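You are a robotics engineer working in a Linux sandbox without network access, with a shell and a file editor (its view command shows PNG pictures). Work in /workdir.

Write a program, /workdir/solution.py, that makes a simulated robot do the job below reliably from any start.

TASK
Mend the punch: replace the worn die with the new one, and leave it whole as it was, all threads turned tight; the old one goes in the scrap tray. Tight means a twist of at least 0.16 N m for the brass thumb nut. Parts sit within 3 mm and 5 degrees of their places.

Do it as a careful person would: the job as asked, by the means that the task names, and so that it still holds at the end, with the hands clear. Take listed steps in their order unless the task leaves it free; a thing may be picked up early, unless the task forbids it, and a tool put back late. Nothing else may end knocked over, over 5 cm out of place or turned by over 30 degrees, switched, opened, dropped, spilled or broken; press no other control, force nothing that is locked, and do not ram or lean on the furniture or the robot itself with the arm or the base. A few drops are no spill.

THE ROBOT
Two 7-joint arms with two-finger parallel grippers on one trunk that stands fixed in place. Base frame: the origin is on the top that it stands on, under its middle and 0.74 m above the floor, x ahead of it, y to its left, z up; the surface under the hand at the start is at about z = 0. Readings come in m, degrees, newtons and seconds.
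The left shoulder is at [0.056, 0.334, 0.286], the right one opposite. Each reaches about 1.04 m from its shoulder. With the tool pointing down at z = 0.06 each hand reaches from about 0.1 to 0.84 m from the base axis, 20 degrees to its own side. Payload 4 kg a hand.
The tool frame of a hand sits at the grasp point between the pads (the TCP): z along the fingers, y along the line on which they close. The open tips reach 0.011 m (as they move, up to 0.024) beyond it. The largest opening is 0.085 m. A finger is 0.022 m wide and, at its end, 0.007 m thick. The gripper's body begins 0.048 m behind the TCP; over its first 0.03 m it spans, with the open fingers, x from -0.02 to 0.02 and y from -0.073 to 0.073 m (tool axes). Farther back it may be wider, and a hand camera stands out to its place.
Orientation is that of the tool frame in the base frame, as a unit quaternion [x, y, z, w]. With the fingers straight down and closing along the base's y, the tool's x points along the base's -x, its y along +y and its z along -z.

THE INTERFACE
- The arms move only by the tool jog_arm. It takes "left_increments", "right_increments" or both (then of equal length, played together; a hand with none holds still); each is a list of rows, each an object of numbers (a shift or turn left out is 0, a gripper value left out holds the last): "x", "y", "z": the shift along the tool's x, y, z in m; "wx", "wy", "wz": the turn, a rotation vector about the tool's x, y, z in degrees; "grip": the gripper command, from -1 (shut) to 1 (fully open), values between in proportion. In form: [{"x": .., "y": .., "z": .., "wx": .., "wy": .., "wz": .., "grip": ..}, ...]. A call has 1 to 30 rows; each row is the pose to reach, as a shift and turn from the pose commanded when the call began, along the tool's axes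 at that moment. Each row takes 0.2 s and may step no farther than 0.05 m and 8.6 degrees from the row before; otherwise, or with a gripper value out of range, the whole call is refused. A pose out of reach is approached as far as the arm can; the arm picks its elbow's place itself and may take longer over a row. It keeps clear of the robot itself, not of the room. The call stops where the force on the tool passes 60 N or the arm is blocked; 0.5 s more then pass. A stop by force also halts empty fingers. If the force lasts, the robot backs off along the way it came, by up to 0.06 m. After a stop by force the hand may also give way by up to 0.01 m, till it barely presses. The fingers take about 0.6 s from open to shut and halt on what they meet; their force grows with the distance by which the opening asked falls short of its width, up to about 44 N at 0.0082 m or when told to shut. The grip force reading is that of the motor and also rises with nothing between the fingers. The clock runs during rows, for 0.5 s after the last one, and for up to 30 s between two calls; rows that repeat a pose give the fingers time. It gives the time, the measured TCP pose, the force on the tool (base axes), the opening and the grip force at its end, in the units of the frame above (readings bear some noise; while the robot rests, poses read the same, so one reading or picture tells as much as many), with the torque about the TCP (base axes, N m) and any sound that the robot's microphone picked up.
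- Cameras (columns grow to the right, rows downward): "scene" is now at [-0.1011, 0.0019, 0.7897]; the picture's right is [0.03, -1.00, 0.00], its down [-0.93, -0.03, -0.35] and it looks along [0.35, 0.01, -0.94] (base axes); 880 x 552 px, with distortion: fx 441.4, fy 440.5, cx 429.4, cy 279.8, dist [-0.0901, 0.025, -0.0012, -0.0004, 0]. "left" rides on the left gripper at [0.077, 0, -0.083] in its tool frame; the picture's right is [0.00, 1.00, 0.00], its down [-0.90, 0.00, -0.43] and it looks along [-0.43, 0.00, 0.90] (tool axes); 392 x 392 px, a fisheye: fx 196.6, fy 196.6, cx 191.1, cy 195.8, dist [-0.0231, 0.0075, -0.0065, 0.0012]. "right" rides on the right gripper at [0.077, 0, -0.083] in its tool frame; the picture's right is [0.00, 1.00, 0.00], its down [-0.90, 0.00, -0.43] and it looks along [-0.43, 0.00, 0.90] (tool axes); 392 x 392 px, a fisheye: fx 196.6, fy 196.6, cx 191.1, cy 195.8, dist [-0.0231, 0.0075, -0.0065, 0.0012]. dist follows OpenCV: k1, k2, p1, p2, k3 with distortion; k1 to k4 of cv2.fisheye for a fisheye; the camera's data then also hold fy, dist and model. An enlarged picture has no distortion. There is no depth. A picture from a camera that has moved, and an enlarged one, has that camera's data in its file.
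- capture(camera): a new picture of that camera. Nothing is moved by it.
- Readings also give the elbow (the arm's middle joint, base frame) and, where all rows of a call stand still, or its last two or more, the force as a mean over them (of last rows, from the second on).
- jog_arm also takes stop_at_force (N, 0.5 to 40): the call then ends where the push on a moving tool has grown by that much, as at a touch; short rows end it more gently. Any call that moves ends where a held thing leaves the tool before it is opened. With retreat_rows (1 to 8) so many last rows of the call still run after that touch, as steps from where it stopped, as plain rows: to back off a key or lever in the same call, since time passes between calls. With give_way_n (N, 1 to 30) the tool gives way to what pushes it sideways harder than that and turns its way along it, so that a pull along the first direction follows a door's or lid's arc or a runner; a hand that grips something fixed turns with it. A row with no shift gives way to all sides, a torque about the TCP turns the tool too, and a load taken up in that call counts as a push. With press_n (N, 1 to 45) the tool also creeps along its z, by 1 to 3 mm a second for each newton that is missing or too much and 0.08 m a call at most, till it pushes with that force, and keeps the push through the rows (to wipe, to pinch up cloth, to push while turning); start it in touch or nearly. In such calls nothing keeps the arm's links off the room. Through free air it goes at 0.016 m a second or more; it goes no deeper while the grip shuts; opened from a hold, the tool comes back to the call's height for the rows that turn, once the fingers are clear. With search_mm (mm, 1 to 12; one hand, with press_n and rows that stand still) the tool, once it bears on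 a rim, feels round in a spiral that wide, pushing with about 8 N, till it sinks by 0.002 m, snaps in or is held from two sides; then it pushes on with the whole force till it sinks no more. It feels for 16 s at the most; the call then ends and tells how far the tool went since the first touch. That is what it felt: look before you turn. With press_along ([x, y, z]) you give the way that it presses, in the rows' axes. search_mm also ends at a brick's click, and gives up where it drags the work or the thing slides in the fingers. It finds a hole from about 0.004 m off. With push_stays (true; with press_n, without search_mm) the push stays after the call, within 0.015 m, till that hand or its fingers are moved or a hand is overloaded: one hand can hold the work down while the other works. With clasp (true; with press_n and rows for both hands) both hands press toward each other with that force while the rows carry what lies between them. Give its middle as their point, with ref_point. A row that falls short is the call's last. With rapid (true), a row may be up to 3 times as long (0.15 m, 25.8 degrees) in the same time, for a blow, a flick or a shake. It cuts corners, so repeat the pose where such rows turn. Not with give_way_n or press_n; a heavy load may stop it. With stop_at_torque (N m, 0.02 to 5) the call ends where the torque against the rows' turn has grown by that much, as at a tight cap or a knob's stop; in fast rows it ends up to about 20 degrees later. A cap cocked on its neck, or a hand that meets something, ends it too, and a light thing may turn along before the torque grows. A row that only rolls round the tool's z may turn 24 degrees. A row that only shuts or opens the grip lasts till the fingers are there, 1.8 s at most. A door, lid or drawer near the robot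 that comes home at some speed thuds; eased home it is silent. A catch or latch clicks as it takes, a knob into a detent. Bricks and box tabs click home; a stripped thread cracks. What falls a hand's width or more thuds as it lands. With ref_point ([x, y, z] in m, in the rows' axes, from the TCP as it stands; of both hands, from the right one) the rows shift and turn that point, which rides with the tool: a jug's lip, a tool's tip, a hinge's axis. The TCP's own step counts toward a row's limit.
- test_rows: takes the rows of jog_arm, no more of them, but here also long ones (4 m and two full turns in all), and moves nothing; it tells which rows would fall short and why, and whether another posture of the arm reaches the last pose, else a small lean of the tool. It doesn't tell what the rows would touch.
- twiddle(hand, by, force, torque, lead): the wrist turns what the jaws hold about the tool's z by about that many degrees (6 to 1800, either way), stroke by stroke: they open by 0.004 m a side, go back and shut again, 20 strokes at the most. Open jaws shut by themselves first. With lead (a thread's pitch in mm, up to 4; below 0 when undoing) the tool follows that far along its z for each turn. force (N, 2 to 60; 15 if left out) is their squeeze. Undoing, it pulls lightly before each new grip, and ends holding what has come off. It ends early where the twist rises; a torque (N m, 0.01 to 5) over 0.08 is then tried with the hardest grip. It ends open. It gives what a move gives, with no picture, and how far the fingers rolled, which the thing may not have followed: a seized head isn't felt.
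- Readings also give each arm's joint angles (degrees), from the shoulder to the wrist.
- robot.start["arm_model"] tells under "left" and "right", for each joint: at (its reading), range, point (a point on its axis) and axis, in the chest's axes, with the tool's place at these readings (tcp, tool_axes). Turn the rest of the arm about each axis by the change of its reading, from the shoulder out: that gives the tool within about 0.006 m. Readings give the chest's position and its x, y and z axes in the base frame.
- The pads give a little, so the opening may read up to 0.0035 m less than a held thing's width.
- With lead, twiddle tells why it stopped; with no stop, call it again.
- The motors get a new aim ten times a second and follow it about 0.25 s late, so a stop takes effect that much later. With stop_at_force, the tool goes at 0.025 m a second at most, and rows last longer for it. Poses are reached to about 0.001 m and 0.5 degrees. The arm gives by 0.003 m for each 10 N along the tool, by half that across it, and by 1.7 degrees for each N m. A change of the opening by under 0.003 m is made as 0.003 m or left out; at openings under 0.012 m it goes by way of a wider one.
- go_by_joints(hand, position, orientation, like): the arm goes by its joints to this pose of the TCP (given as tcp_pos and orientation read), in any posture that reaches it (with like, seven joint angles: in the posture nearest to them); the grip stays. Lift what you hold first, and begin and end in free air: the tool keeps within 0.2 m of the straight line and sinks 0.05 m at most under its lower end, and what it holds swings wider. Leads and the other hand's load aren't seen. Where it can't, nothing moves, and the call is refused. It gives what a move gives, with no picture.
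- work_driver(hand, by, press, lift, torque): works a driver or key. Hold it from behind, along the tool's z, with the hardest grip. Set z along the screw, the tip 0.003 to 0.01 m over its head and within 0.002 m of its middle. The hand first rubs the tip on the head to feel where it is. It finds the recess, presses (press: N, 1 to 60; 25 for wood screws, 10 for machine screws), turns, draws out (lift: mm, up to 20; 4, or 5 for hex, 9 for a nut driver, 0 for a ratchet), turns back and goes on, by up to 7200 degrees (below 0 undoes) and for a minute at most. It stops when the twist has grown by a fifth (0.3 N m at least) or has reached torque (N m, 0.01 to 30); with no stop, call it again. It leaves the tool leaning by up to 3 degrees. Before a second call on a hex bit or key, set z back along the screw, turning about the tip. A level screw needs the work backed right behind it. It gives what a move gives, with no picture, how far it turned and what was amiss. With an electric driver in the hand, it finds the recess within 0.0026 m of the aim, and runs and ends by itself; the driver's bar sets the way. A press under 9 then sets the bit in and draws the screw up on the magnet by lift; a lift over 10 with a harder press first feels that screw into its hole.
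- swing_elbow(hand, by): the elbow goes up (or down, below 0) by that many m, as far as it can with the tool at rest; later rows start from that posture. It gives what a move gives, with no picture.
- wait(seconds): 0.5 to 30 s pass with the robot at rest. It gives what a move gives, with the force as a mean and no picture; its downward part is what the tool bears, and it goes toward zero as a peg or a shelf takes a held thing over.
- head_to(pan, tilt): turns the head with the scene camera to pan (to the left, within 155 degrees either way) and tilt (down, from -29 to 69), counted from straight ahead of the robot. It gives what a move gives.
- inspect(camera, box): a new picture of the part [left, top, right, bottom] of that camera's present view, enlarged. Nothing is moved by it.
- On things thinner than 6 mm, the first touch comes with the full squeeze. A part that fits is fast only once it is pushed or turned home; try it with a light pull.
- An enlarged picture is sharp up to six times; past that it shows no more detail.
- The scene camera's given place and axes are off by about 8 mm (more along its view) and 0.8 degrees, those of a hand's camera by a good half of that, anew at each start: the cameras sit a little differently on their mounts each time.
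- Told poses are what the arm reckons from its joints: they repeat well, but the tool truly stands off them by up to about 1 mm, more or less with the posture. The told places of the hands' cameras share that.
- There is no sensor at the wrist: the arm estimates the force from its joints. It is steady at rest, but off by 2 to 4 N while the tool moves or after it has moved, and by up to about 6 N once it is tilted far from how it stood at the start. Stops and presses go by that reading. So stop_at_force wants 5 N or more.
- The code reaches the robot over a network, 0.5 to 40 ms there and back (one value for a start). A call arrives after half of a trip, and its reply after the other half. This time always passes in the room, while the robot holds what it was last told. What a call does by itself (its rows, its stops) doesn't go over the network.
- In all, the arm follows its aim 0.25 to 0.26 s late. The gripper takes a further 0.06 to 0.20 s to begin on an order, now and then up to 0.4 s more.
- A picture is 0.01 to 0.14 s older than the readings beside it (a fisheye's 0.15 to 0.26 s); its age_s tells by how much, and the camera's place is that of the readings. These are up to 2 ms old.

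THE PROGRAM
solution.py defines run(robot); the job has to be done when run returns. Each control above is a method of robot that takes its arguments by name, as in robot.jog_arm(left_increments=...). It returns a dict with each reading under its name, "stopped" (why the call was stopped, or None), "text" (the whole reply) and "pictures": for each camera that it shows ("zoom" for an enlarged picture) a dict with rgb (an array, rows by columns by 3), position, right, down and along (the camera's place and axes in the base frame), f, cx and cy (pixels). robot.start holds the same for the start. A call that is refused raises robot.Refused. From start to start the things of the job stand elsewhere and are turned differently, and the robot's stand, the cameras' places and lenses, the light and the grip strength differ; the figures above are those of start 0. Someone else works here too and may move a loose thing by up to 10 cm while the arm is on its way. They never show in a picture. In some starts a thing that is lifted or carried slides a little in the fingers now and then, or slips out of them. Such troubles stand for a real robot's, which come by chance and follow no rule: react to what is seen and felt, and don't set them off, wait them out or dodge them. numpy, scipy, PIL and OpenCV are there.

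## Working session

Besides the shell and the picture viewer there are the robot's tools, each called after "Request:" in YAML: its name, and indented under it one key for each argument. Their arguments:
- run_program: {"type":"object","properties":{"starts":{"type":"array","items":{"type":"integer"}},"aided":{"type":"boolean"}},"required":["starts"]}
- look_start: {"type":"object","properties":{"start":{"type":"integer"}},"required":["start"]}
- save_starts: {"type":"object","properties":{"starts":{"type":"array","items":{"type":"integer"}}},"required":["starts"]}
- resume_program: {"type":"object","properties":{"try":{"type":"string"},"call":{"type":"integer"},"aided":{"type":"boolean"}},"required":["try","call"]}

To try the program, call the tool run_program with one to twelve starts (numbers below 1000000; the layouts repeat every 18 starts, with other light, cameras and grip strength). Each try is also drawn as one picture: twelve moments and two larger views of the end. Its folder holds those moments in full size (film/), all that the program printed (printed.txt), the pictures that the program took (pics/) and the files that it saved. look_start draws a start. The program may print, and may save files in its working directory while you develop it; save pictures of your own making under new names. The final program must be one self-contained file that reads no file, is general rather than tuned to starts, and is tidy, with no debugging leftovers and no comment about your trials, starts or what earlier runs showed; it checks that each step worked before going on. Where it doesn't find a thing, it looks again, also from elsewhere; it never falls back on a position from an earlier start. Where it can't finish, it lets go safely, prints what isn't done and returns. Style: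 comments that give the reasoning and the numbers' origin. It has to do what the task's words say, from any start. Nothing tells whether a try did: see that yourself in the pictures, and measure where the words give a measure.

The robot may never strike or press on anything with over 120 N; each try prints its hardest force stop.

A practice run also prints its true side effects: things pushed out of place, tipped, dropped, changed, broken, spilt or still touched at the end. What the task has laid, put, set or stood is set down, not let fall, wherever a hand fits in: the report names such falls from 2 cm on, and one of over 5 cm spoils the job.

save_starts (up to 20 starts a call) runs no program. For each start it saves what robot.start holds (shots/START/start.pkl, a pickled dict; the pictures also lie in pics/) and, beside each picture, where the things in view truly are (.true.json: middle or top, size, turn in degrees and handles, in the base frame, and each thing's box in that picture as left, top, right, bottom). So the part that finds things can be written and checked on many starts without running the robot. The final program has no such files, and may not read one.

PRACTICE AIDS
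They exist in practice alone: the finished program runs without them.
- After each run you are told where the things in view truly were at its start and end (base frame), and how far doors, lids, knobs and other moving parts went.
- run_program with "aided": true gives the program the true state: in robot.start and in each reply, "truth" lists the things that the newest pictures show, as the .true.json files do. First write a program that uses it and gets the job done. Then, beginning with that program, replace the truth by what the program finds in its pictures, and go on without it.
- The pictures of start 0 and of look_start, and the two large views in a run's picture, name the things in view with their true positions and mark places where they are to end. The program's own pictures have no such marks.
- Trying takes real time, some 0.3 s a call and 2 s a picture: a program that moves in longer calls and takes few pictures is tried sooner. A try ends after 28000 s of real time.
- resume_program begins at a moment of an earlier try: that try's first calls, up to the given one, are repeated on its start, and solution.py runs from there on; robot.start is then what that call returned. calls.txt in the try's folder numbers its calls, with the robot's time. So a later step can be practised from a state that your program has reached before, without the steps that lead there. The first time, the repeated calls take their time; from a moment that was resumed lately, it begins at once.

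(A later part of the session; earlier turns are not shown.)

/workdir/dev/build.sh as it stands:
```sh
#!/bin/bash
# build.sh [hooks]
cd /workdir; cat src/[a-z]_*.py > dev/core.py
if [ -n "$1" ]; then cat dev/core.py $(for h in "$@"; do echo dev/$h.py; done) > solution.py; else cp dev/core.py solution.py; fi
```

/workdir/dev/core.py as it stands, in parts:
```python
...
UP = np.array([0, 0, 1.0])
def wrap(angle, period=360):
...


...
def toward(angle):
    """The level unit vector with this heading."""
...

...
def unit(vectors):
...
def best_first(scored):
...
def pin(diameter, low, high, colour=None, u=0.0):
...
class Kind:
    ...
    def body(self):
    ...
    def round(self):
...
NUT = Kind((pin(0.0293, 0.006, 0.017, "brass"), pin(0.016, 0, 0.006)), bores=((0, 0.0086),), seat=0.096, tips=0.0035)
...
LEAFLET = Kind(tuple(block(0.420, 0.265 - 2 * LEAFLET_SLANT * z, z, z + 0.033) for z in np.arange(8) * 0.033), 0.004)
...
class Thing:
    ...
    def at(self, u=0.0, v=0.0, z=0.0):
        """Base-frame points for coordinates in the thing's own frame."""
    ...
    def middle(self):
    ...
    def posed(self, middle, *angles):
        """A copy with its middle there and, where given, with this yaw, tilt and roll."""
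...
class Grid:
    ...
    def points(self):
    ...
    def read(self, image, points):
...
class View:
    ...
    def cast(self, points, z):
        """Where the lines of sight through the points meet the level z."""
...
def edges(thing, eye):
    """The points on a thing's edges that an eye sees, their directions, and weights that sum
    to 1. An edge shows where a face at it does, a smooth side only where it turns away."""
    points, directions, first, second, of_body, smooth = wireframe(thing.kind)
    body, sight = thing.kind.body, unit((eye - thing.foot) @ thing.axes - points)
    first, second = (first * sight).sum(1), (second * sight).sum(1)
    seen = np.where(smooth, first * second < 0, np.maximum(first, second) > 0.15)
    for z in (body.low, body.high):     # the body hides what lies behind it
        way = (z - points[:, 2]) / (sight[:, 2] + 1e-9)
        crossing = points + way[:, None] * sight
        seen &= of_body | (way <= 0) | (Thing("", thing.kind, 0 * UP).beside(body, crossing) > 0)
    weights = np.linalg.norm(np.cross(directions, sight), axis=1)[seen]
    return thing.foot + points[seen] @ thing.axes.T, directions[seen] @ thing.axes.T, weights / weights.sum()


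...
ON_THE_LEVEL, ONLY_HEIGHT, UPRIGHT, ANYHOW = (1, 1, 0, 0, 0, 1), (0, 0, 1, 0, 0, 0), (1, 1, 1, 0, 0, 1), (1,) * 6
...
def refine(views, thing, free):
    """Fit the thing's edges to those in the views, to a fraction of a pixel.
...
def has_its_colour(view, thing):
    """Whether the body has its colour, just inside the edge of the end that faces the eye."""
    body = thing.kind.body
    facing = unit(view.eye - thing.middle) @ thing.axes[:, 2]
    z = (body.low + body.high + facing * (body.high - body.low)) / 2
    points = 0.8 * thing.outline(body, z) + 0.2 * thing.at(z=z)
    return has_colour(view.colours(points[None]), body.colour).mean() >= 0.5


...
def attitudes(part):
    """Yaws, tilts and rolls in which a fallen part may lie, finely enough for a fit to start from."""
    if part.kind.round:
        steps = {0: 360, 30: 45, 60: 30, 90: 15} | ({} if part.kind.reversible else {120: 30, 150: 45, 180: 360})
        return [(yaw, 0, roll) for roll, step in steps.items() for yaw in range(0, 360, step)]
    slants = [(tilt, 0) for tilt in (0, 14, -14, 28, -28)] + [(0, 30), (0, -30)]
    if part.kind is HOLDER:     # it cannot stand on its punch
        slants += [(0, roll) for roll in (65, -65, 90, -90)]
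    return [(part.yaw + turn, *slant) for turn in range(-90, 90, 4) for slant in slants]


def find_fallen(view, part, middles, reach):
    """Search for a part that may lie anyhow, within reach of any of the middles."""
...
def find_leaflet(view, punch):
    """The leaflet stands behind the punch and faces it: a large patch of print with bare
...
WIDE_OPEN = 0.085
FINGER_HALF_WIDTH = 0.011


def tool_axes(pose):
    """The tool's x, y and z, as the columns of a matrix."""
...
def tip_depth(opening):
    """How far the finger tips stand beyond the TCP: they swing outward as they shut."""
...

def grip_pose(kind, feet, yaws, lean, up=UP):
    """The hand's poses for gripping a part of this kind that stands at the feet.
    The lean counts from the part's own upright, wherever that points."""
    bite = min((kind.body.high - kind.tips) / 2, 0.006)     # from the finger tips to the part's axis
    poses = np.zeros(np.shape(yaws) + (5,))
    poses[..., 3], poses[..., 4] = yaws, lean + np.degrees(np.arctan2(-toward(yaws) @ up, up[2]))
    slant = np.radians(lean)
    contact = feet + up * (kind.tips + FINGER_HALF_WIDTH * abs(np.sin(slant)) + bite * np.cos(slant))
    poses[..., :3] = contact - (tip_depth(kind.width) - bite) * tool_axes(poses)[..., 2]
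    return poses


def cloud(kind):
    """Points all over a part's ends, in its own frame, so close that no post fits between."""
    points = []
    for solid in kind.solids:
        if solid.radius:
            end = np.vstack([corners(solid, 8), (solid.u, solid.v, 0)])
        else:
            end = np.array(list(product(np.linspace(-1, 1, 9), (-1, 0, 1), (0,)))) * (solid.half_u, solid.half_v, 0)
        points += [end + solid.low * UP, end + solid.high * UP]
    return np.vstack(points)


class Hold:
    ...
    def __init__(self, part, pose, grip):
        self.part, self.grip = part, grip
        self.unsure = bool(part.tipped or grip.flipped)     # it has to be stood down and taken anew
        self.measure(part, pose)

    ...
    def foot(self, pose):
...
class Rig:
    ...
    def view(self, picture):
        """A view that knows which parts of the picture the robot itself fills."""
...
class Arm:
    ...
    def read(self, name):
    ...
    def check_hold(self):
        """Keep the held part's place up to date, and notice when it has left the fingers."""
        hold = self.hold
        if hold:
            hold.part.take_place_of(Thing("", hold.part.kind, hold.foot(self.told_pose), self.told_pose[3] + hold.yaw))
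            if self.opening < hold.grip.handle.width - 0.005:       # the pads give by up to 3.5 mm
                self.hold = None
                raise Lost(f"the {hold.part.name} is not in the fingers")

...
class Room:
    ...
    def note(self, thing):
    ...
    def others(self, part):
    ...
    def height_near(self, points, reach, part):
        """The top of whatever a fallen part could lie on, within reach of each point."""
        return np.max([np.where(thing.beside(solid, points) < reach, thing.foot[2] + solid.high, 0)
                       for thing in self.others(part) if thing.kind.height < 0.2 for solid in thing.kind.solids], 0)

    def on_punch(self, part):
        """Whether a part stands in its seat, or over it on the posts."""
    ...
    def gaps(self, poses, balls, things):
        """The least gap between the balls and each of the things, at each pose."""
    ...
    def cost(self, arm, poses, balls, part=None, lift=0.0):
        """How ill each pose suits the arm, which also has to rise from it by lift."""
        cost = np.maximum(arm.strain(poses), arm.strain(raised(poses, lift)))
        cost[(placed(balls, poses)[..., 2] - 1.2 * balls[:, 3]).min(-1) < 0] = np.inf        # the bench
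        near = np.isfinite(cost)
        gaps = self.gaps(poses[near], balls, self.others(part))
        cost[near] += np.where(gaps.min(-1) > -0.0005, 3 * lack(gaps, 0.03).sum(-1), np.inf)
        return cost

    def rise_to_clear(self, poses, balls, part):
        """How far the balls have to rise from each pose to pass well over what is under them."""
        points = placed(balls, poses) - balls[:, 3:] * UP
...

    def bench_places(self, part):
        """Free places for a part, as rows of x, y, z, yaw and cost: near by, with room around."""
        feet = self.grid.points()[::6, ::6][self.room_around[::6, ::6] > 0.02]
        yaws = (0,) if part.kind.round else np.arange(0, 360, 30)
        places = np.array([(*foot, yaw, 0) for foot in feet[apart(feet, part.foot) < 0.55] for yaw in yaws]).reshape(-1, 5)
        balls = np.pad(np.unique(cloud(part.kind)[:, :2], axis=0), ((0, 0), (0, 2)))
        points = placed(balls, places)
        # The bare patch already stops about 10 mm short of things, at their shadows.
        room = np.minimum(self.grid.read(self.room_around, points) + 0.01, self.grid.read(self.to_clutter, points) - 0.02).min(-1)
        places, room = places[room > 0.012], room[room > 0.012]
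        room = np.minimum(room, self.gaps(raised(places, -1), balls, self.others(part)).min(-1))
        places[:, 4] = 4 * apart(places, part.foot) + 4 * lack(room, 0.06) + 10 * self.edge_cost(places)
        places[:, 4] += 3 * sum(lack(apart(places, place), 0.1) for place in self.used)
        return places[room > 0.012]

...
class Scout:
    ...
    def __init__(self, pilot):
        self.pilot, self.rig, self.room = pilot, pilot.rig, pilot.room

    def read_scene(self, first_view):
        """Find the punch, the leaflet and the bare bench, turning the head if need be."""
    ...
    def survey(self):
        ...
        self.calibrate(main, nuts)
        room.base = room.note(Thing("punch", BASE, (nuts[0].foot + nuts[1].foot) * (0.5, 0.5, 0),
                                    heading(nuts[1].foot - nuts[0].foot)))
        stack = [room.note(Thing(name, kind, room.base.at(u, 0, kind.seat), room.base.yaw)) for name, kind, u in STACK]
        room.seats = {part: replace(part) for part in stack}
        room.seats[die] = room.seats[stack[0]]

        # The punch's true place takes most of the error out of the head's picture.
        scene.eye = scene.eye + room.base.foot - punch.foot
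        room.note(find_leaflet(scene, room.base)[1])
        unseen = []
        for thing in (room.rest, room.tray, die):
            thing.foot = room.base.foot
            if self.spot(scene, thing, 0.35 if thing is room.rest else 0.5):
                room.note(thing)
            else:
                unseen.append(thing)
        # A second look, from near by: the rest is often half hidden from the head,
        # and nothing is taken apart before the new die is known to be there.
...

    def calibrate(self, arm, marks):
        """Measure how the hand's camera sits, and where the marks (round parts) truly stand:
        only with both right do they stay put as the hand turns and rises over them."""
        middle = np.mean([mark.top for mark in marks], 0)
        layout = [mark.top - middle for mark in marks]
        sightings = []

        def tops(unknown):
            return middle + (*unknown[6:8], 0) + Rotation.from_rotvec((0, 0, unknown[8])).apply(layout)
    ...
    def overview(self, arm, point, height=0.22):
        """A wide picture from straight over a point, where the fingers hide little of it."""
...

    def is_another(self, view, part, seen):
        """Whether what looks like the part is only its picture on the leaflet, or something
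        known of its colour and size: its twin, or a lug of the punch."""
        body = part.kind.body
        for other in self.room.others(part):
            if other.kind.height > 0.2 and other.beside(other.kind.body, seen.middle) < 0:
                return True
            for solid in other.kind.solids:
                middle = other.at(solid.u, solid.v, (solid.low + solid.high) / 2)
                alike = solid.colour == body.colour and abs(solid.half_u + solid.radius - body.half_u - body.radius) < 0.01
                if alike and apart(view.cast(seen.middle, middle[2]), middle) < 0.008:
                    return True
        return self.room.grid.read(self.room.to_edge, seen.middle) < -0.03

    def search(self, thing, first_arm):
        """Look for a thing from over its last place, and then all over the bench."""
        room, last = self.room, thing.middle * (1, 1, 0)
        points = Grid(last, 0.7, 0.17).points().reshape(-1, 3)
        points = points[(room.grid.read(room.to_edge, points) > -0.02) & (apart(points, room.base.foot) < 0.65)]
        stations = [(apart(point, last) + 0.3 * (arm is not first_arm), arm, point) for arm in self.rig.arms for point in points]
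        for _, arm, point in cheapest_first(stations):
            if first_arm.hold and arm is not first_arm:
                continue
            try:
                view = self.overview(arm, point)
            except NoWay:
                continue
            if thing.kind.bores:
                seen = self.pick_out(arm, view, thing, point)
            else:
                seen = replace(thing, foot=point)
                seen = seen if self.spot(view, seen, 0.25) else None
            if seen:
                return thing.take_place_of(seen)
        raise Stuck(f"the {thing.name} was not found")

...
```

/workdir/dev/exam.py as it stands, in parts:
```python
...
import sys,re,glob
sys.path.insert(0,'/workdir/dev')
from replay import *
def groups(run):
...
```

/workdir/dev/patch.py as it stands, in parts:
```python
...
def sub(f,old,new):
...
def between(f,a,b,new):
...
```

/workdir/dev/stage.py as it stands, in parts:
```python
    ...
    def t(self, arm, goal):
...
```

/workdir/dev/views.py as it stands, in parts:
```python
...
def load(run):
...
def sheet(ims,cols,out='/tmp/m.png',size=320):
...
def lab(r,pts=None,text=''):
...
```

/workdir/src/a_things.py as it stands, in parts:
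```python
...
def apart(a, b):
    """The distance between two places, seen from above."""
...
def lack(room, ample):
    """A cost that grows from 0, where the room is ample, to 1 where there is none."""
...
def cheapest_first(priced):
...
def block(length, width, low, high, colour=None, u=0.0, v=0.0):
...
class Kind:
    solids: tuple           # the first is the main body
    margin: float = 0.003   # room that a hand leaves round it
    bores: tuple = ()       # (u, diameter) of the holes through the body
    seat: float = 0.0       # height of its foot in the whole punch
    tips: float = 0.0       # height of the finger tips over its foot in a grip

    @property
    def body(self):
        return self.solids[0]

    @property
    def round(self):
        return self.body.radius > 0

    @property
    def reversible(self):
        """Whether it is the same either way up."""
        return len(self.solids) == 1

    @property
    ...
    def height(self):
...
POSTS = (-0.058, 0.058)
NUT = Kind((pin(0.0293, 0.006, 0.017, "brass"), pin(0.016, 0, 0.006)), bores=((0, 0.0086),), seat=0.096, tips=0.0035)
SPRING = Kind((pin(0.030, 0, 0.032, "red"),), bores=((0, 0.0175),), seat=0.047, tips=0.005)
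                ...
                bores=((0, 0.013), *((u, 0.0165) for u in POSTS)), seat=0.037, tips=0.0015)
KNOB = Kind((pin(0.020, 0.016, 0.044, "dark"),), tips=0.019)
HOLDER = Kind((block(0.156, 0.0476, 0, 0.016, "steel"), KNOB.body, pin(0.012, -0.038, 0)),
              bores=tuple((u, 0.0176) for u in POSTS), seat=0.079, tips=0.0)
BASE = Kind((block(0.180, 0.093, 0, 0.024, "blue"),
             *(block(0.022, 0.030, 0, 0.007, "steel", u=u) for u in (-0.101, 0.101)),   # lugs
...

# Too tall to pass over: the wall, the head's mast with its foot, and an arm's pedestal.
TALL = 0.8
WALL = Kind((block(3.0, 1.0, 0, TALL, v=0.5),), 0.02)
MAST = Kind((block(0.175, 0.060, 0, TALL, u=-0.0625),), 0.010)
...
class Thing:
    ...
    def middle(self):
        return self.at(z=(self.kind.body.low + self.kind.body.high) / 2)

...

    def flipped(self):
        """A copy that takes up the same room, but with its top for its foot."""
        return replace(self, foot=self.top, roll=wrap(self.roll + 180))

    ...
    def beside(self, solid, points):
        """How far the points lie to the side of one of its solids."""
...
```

View /tmp/m.png

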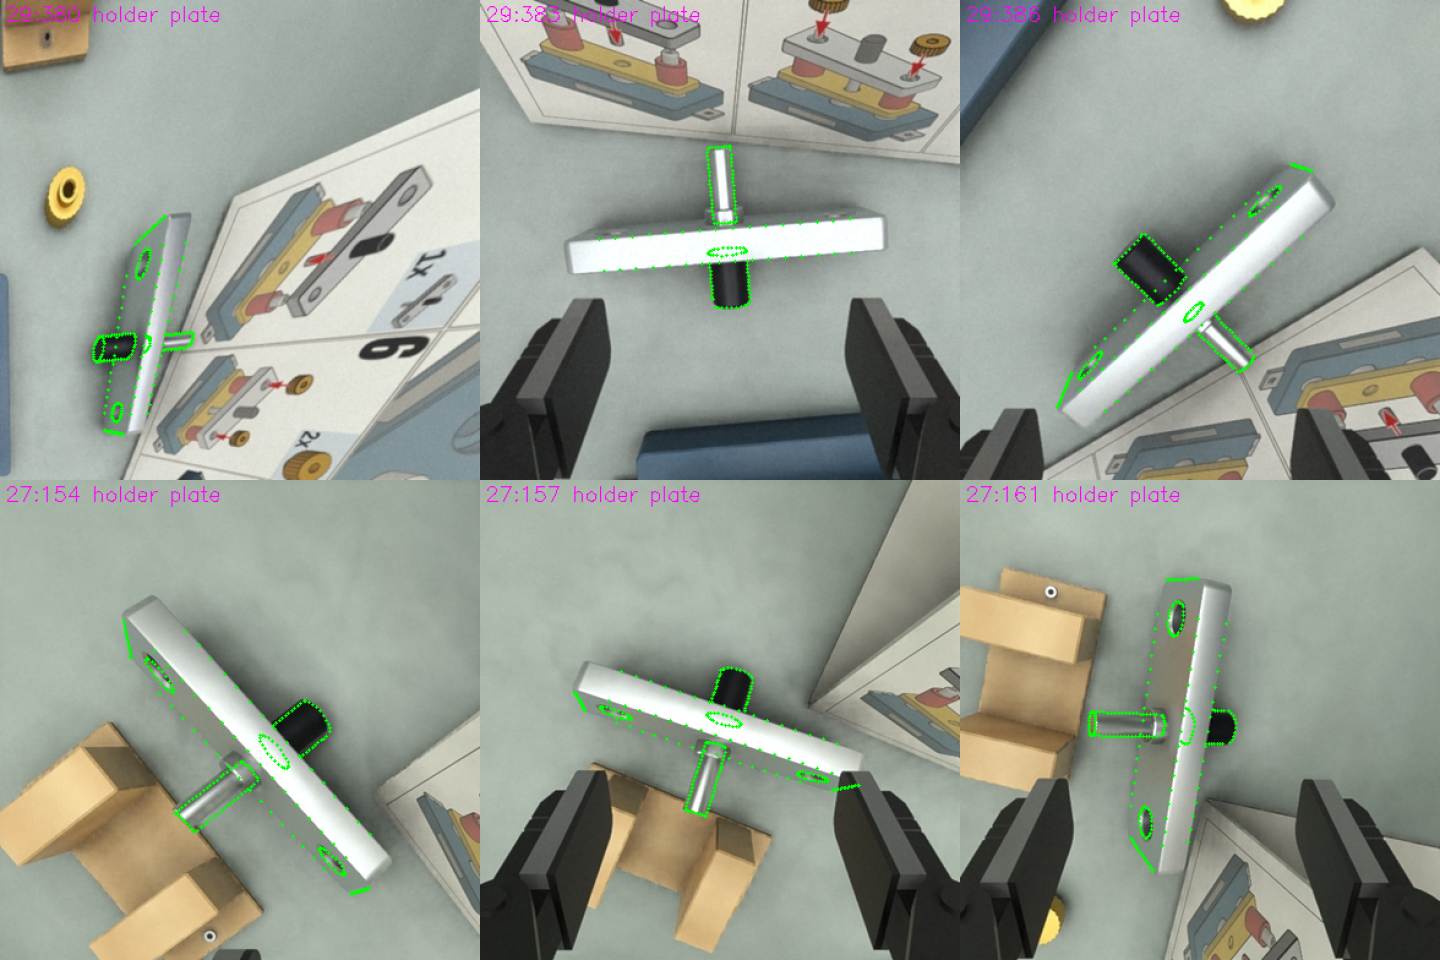

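```bash
cd /workdir; export OMP_NUM_THREADS=1; python3 - <<'E'
import sys; sys.path.insert(0,'/workdir/dev')
from patch import *
sub('b_vision','''    for z in (body.low, body.high):     # the body hides what lies behind it''','''    for z in (body.low + 0.0005, body.high - 0.0005):       # the body hides what lies behind it''')
E
cat dev/patch.py; dev/build.sh hooks stage; grep ROOM runs/018_start29/log.txt | grep -o "('leaflet[^)]*)"; cat > /tmp/v.py <<'E'
import sys; sys.path.insert(0,'/workdir/dev')
from exam import *
ims=[]
for s in (19,22,25,28,29,33):
  for g in groups(f'018_start{s}'):
    if g[0]['kind']!='NUT' or len(g)<3: continue
    views=[r['view'] for r in g]; starts=[]
    for r in g:
        f=[x for sc,x in find_fallen(r['view'],r['thing'],*r['args']) if sc>.45][:3]
        starts+=[x.posed(x.middle+a*unit(x.middle-r['view'].eye)) for x in f for a in np.linspace(-.012,.012,5)]
    if not starts: continue
    sc,b=best_first(refine(views,x,ANYHOW) for x in starts)[0]
    tr=min([t for t in g[-1]['pic']['truth'] if 'nut' in t['name']] or [dict(centre=np.ones(3),tilt=-1)],key=lambda t:np.linalg.norm(t['centre']-b.middle))
    if np.linalg.norm(tr['centre']-b.middle)>.02: continue
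    out=[]
    for roll in (0,180):
        for d in ((0.016,) if roll==0 else (0.014,0.015,0.016,0.017)):
            k=replace(NUT,solids=(NUT.body,pin(d,0,0.006)))
            f=best_first(refine(views,replace(b,kind=k).posed(b.middle+dz*UP,0,0,roll),UPRIGHT) for dz in (-.003,0,.003))[0]
            out.append('%.2f/%.0f'%(f[0],1000*f[1].middle[2]))
            if d==0.016 and roll==180 and tr['tilt']==180: ims.append(lab(g[1],edges(f[1],views[1].eye)[0])[100:-100,100:-100])
    print(s,g[0]['n'],'true',tr['tilt'],'best %.2f'%sc,b.tipped,out)
sheet(ims[:8],4,size=300)
E
python3 /tmp/v.py
```

```text
"""tiny helper: sub(file, old, new)"""
def sub(f,old,new):
    p='/workdir/src/'+f+'.py' if '/' not in f else '/workdir/'+f
    s=open(p).read()
    if s.count(old)!=1: print('!! %d matches in %s: %r'%(s.count(old),f,old[:90])); return
    open(p,'w').write(s.replace(old,new))
def between(f,a,b,new):
    p='/workdir/src/'+f+'.py' if '/' not in f else '/workdir/'+f
    s=open(p).read()
    if s.count(a)!=1: print('!! %d matches in %s: %r'%(s.count(a),f,a[:90])); return
    i=s.index(a); j=s.find(b,i+1) if b else len(s)
    if j<0: print('!! no end',b); return
    open(p,'w').write(s[:i]+new+s[j:])
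('leaflet', [0.48, 0.005, 0.0], -96.8)
19 131 true 180 best 0.80 1 ['0.74/7', '0.64/8', '0.73/7', '0.75/7', '0.67/7']
19 413 true 180 best 0.82 178 ['0.78/102', '0.73/102', '0.82/101', '0.80/102', '0.76/102']
19 431 true 180 best 0.82 5 ['0.79/102', '0.72/102', '0.81/102', '0.78/102', '0.76/103']
19 468 true 180 best 0.84 2 ['0.80/102', '0.75/102', '0.82/101', '0.81/102', '0.81/102']
19 491 true 180 best 0.81 2 ['0.78/102', '0.74/102', '0.82/102', '0.83/102', '0.81/102']
19 514 true 180 best 0.82 3 ['0.79/102', '0.75/102', '0.80/101', '0.82/102', '0.77/102']
22 86 true 180 best 0.73 177 ['0.60/7', '0.58/6', '0.65/6', '0.70/7', '0.59/7']
25 118 true 0 best 0.89 3 ['0.85/12', '0.57/12', '0.52/12', '0.53/12', '0.51/12']
28 142 true 0 best 0.85 2 ['0.79/12', '0.56/13', '0.54/12', '0.52/12', '0.53/12']
29 86 true 0 best 0.93 3 ['0.87/12', '0.64/12', '0.63/12', '0.63/12', '0.63/12']
29 151 true 180 best 0.81 5 ['0.75/7', '0.61/7', '0.70/6', '0.74/7', '0.67/7']
29 173 true 180 best 0.79 6 ['0.73/7', '0.58/7', '0.69/6', '0.73/7', '0.70/7']
33 425 true 180 best 0.65 6 ['0.60/8', '0.56/7', '0.60/7', '0.62/7', '0.57/7']
33 484 true 180 best 0.77 5 ['0.70/103', '0.70/103', '0.75/103', '0.74/103', '0.72/103']
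```

View /tmp/m.png

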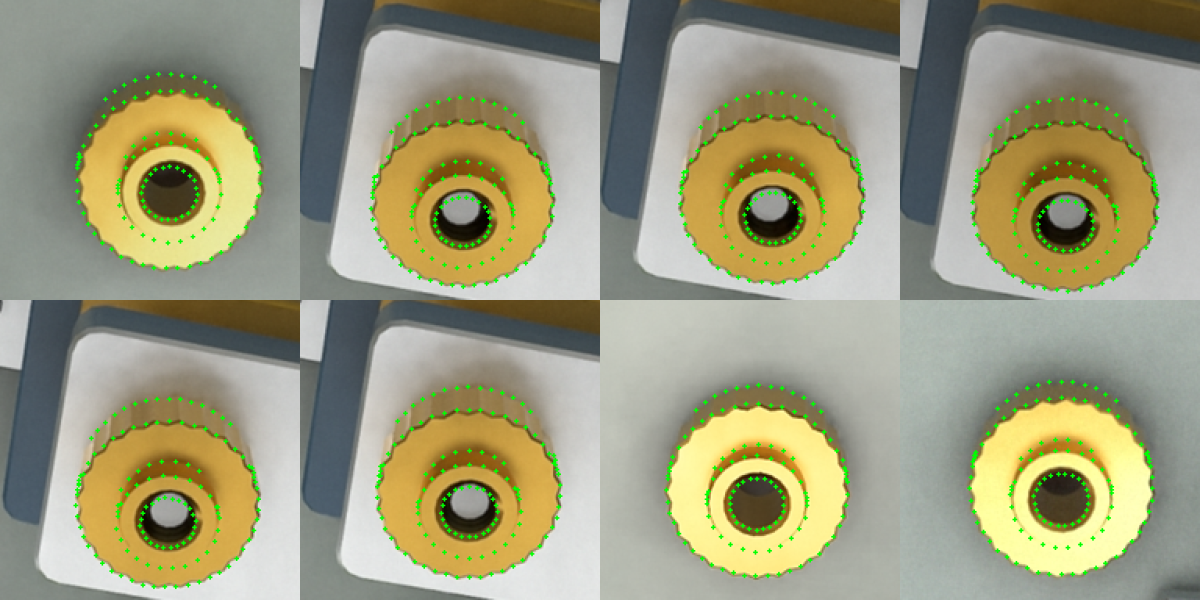

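```bash
cd /workdir; export OMP_NUM_THREADS=1; cat > /tmp/v.py <<'E'
import sys,glob; sys.path.insert(0,'/workdir/dev')
from views import *
ims=[]
for d in sorted(glob.glob('runs/01[68]_*')):
    run=d[5:]; R=eval(next(l for l in open(d+'/log.txt') if ' ROOM ' in l).split('ROOM')[1]); R={n:(np.array(f),y) for n,f,y in R}
    rs=[r for r in load(run) if r['pic']['rgb'].shape[1]==880]; r=rs[-1]
    T={t['name']:t for x in rs for t in x['pic']['truth']}
    f,y=R['leaflet']; t=T['leaflet']; o=f-t['centre']; s='%s leaflet u %.0f v %.0f yaw %.1f'%(run,1000*o@toward(t['yaw']),1000*o@toward(t['yaw']+90),y-t['yaw'])
    f,y=R['scrap tray']; t=T.get('red scrap tray')
    if t: s+='  tray %s %.1f'%((1000*(f-t['centre'])[:2]).round(),wrap(y-t['yaw'],180))
    print(s)
    if run in('018_start29','018_start27'):
        L=Thing('l',LEAFLET,*R['leaflet']); u=np.linspace(-.21,.21,30); ims.append(lab(r,np.vstack([L.at(u,-.1325,0)]+[L.at(e,-.1325+(u+.21)*.3,(u+.21)*.6) for e in(-.21,.21)])))
sheet(ims,2,size=800)
E
python3 /tmp/v.py
```

```text
016_start1 leaflet u -0 v 39 yaw -0.4
016_start11 leaflet u 2 v 36 yaw -0.6  tray [-3.  2.] -3.0
016_start12 leaflet u 1 v 35 yaw -0.4  tray [-4.  0.] -2.0
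016_start13 leaflet u -2 v 36 yaw 0.5
016_start15 leaflet u 0 v 37 yaw -0.1  tray [ 0. -1.] -3.0
016_start17 leaflet u -4 v 38 yaw 1.2  tray [-1. -3.] 1.0
016_start2 leaflet u -2 v 37 yaw 0.4
016_start3 leaflet u -1 v 32 yaw 1.0  tray [-4.  4.] -1.0
016_start4 leaflet u 2 v 37 yaw -0.1  tray [-3.  0.] 3.0
016_start5 leaflet u -2 v 40 yaw 0.3  tray [ 4. -1.] 2.0
016_start6 leaflet u 1 v 39 yaw -0.1  tray [-1. -3.] -2.0
016_start7 leaflet u 2 v 36 yaw 0.3  tray [-2. -2.] 2.0
018_start14 leaflet u 2 v 39 yaw 0.4  tray [-3. -3.] -3.0
018_start16 leaflet u -1 v 34 yaw 0.0  tray [-3.  0.] -1.0
018_start18 leaflet u 2 v 37 yaw 0.2  tray [-3. -2.] -1.0
018_start19 leaflet u -2 v 38 yaw -0.6
018_start22 leaflet u -4 v 31 yaw 0.7  tray [-7.  0.] 1.0
018_start25 leaflet u -1 v 44 yaw 0.1
018_start26 leaflet u 3 v 34 yaw 0.3  tray [-1.  1.] -3.0
018_start27 leaflet u 1 v 37 yaw -0.4  tray [-4. -3.] 0.0
018_start28 leaflet u -1 v 39 yaw 0.3  tray [-2. -2.] 0.0
018_start29 leaflet u 1 v 38 yaw 0.2  tray [-4. -4.] -2.0
018_start33 leaflet u -3 v 34 yaw 1.4  tray [ 0. -2.] -2.0
018_start35 leaflet u -2 v 37 yaw 1.3  tray [-1. -1.] 1.0
```

View /tmp/m.png

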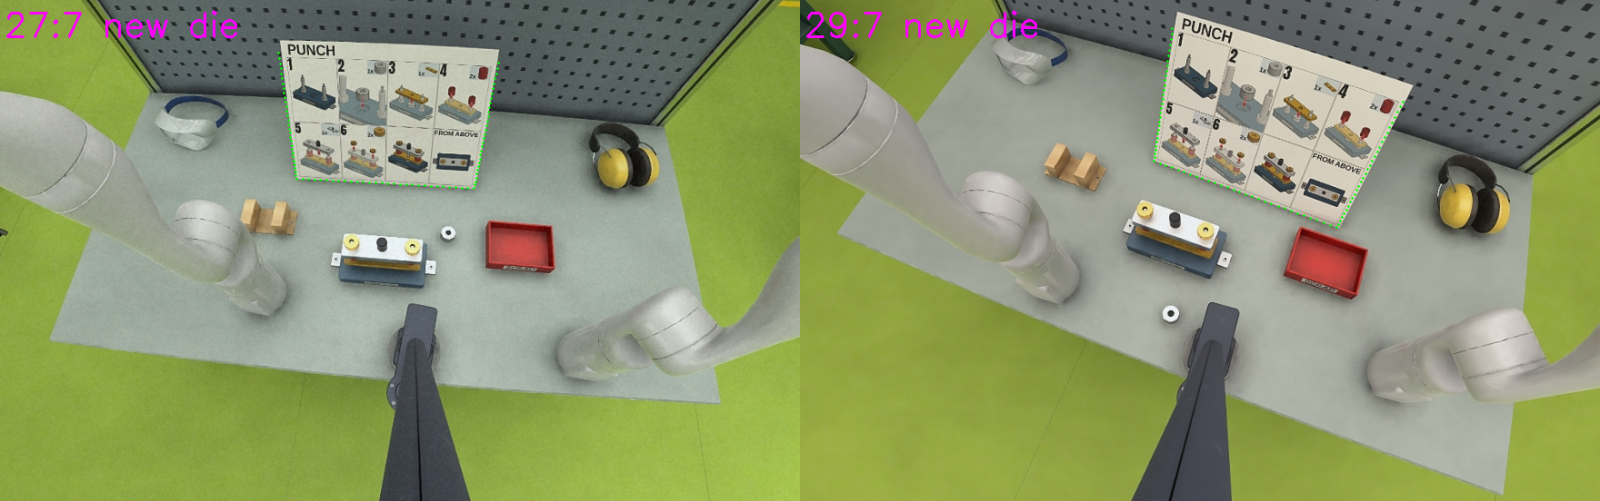

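```bash
cd /workdir; export OMP_NUM_THREADS=1; cat > /tmp/v.py <<'E'
import sys,glob; sys.path.insert(0,'/workdir/dev')
from views import *
ims=[]
run='018_start29'; R=eval(next(l for l in open('runs/'+run+'/log.txt') if ' ROOM ' in l).split('ROOM')[1]); R={n:(np.array(f),y) for n,f,y in R}
L=Thing('l',LEAFLET,*R['leaflet']); u=np.linspace(-.21,.21,30); P=np.vstack([L.at(u,-.1325,0)]+[L.at(e,-.1325+(u+.21)*.3,(u+.21)*.6) for e in(-.21,.21)])
rs=[r for r in load(run) if r['pic'].get('model')=='fisheye']
for r in rs: print(r['n'],[(t['centre'],t['yaw'],t['size']) for t in r['pic']['truth'] if t['name']=='leaflet'])
sheet([lab(r,P) for r in (rs[1],rs[2],[r for r in rs if r['n']==378][0])],3,size=480)
E
python3 /tmp/v.py | grep -v "\[\]"
```

```text
30 [([0.442, 0.011, 0.133], -97.0, [0.42, 0.193, 0.265])]
41 [([0.442, 0.011, 0.133], -97.0, [0.42, 0.193, 0.265])]
84 [([0.442, 0.011, 0.133], -97.0, [0.42, 0.193, 0.265])]
149 [([0.442, 0.011, 0.133], -97.0, [0.42, 0.193, 0.265])]
171 [([0.442, 0.011, 0.133], -97.0, [0.42, 0.193, 0.265])]
261 [([0.442, 0.011, 0.133], -97.0, [0.42, 0.193, 0.265])]
282 [([0.442, 0.011, 0.133], -97.0, [0.42, 0.193, 0.265])]
378 [([0.484, 0.001, 0.133], -105.0, [0.42, 0.193, 0.265])]
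393 [([0.484, 0.001, 0.133], -105.0, [0.42, 0.193, 0.265])]
396 [([0.484, 0.001, 0.133], -105.0, [0.42, 0.193, 0.265])]
403 [([0.484, 0.001, 0.133], -105.0, [0.42, 0.193, 0.265])]
410 [([0.484, 0.001, 0.133], -105.0, [0.42, 0.193, 0.265])]
413 [([0.484, 0.001, 0.133], -105.0, [0.42, 0.193, 0.265])]
419 [([0.484, 0.001, 0.133], -105.0, [0.42, 0.193, 0.265])]
422 [([0.484, 0.001, 0.133], -105.0, [0.42, 0.193, 0.265])]
429 [([0.484, 0.001, 0.133], -105.0, [0.42, 0.193, 0.265])]
```

View /tmp/m.png

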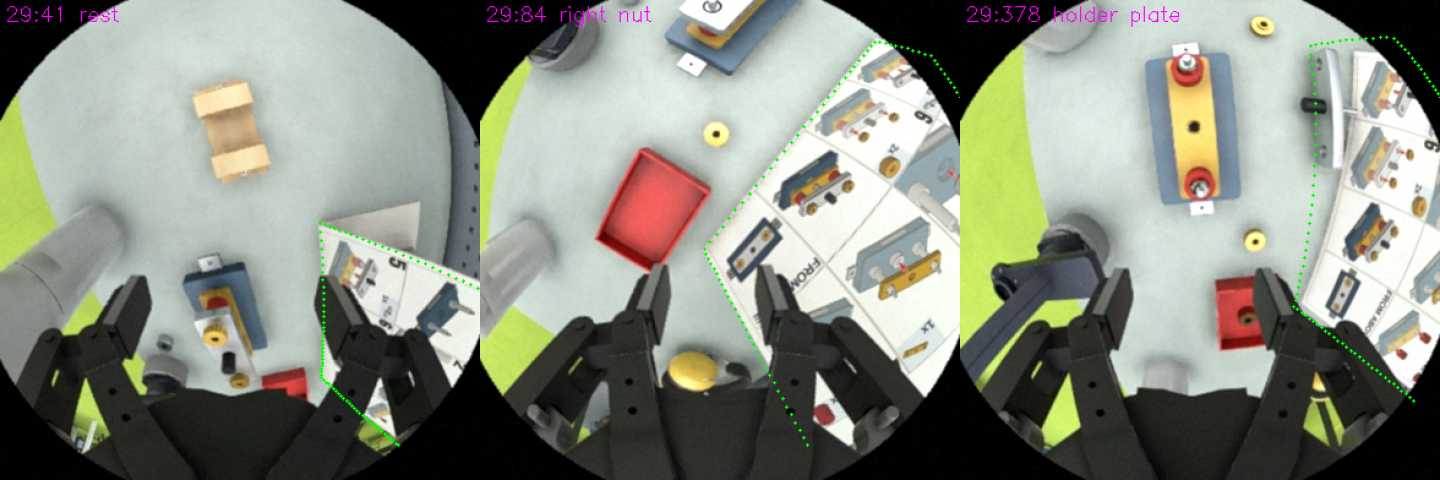

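```bash
cd /workdir; cp -r src /tmp/src_v2; python3 - <<'E'
import sys; sys.path.insert(0,'/workdir/dev')
from patch import *
# things
sub('a_things','''NUT = Kind((pin(0.0293, 0.006, 0.017, "brass"), pin(0.016, 0, 0.006)), bores''','''NUT = Kind((pin(0.0293, 0.005, 0.017, "brass"), pin(0.0155, 0, 0.005)), bores''')
between('a_things','KNOB = Kind(','BASE = Kind','''KNOB = pin(0.020, 0.016, 0.044, "dark")
HOLDER = Kind((block(0.156, 0.0476, 0, 0.016, "steel"), KNOB, pin(0.012, -0.038, 0)),
              bores=tuple((u, 0.0176) for u in POSTS), seat=0.079, tips=0.0)
''')
sub('a_things','''    @property
    def extent(self):''','''    @property
    def waist(self):
        """The height of the body's middle."""
        return (self.body.low + self.body.high) / 2

    @property
    def extent(self):''')
sub('a_things','''        return self.at(z=(self.kind.body.low + self.kind.body.high) / 2)''','''        return self.at(z=self.kind.waist)''')
sub('a_things','''    def flipped(self):
        """A copy that takes up the same room, but with its top for its foot."""
        return replace(self, foot=self.top, roll=wrap(self.roll + 180))''','''    def flipped(self):
        """A copy whose body takes up the same room, but the other way up."""
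        return self.posed(self.middle, self.yaw, self.tilt, wrap(self.roll + 180))''')
# vision
sub('b_vision','''    slants = [(tilt, 0) for tilt in (0, 14, -14, 28, -28)] + [(0, 30), (0, -30)]
    if part.kind is HOLDER:     # it cannot stand on its punch
        slants += [(0, roll) for roll in (65, -65, 90, -90)]
''','''    # The holder comes to rest on an edge, by itself or with its punch or its knob for a prop.
    rolls = range(-120, 121, 30) if part.kind is HOLDER else range(-60, 91, 30)
    slants = [(tilt, 0) for tilt in (14, -14, 28, -28)] + [(0, roll) for roll in rolls]
''')
sub('b_vision','''    body = thing.kind.body
    outline = thing.outline(body, (body.low + body.high) / 2)
''','''    outline = thing.outline(thing.kind.body, thing.kind.waist)
''')
# arm
between('c_arm','def grip_pose(','def cloud(','''def poses_for(points, offset, yaws, leans):
    """The hand's poses that bring an offset (in the tool's axes) to the points."""
    poses = np.zeros(np.shape(yaws) + (5,))
    poses[..., 3], poses[..., 4] = yaws, leans
    poses[..., :3] = points - tool_axes(poses) @ offset
    return poses


@dataclass(eq=False)
class Grip:
    """A way for a hand to hold a part."""
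    arm: "Arm"
    width: float            # the part's, between the jaws
    lean: float             # the hand's, as it takes the part
    side: float             # the hand's yaw against the part's
    middle: np.ndarray      # the part's middle, and
    up: np.ndarray          # the way to its top, in the tool's axes

    def top(self, lean):
        """The way to the part's top when the hand has this lean, and yaw 0."""
        return tool_axes(np.array([0, 0, 0, 0, lean])) @ self.up


def plain_grip(arm, kind, lean=0, side=0):
    """The grip on a part that stands upright: the fingers' lowest corner is at its tips' height."""
    bite = min((kind.body.high - kind.tips) / 2, BITE)
    up = tool_axes(np.array([0, 0, 0, 0, lean]))[2]
    contact = kind.tips + FINGER_HALF_WIDTH * abs(up[0]) - bite * up[2]
    return Grip(arm, kind.width, lean, side, (tip_depth(kind.width) - bite) * UP - (contact - kind.waist) * up, up)


''')
sub('c_arm','''FINGER_HALF_WIDTH = 0.011
''','''FINGER_HALF_WIDTH = 0.011
BITE = 0.006        # by which the finger tips pass the point that they grip
''')
sub('c_arm','''bool(part.tipped or grip.flipped)     # it has''','''bool(part.tipped)     # it has''')
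sub('c_arm','hold.grip.handle.width','hold.grip.width')
# room
sub('d_room','''        gaps = self.gaps(poses[near], balls, self.others(part))
        cost[near] += np.where(gaps.min(-1) > -0.0005, 3 * lack(gaps, 0.03).sum(-1), np.inf)
''','''        gaps = self.gaps(poses[near], balls, self.others(part))
        # As a last resort the hand may use up the margin round a low thing: it feels its way there.
        spare = np.array([thing.kind.margin * (thing.kind.height < LOW) for thing in self.others(part)])
        crowding = 3 * lack(gaps, 0.03).sum(-1) + 20 * (gaps.min(-1) < -0.0005)
        cost[near] += np.where((gaps + spare).min(-1) > -0.0005, crowding, np.inf)
''')
sub('d_room','if thing.kind.height < 0.2 for solid','if thing.kind.height < LOW for solid')
sub('a_things','''# Too tall to pass over: the wall, the head's mast with its foot, and an arm's pedestal.
TALL = 0.8
''','''LOW = 0.2       # a fallen part may come to lie on anything lower
TALL = 0.8      # too tall to pass over: the wall, the head's mast and an arm's pedestal
''')
sub('d_room','''    def bench_places(self, part):''','''    def bench_places(self, part, lying=False):''')
sub('d_room','''        yaws = (0,) if part.kind.round else np.arange(0, 360, 30)''','''        yaws = (0,) if part.kind.round and not lying else np.arange(0, 360, 30)''')
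# scout
sub('e_scout','''        self.pilot, self.rig, self.room = pilot, pilot.rig, pilot.room
''','''        self.pilot, self.rig, self.room = pilot, pilot.rig, pilot.room
        self.head_error = np.zeros(3)
''')
sub('e_scout','''        scene.eye = scene.eye + room.base.foot - punch.foot
        room.note(find_leaflet(scene, room.base)[1])
''','''        self.head_error = punch.foot - room.base.foot
        self.check_leaflet(scene)
''')
sub('e_scout','''    def calibrate(self, arm, marks):''','''    def check_leaflet(self, scene):
        scene.eye = scene.eye - self.head_error
        score, leaflet = find_leaflet(scene, self.room.base)
        if score > 0.4:
            self.room.note(leaflet)

    def set_up(self, arm, lost=None):
        """Calibrate a hand's camera, if that is still to do, on a round part that stands handy."""
        marks = [(abs(apart(part.foot, arm.shoulder) - 0.45), part) for part in self.room.seats
                 if part is not lost and part.kind.round and not part.tipped and part.foot[2] < 0.001]
        for _, mark in cheapest_first(marks)[:2]:
            with suppress(Trouble):
                if arm.mount is None:
                    self.overview(arm, mark.foot)
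                    self.calibrate(arm, [mark])

    def calibrate(self, arm, marks):''')
between('e_scout','    def is_another(','    def search(','''    def is_another(self, view, part, seen):
        """Whether what looks like the part is only its picture on the leaflet, or something known
        of its size: another part, or a lug of the punch. In a glare only red stays itself."""
        body = part.kind.body
        for other in self.room.others(part):
            if other.kind.height > LOW and other.beside(other.kind.body, seen.middle) < 0:
                return True
            for solid in other.kind.solids:
                middle = other.at(solid.u, solid.v, (solid.low + solid.high) / 2)
                same_size = abs(solid.half_u + solid.radius - body.half_u - body.radius) < 0.005
                same_colour = solid.colour == body.colour or (part.kind.round and "red" not in (solid.colour, body.colour))
                hidden = other.kind.bores and other.kind is not NUT and self.room.on_punch(other) and seen.middle[2] > middle[2] + 0.02
                if same_size and same_colour and not hidden and apart(view.cast(seen.middle, middle[2]), middle) < 0.008:
                    return True
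        return self.room.grid.read(self.room.to_edge, seen.middle) < -0.03

''')
E
grep -n "collar" src/a_things.py
```

```text
157:             *(pin(0.024, 0.024, 0.037, "steel", u=u) for u in POSTS),                  # collars
```

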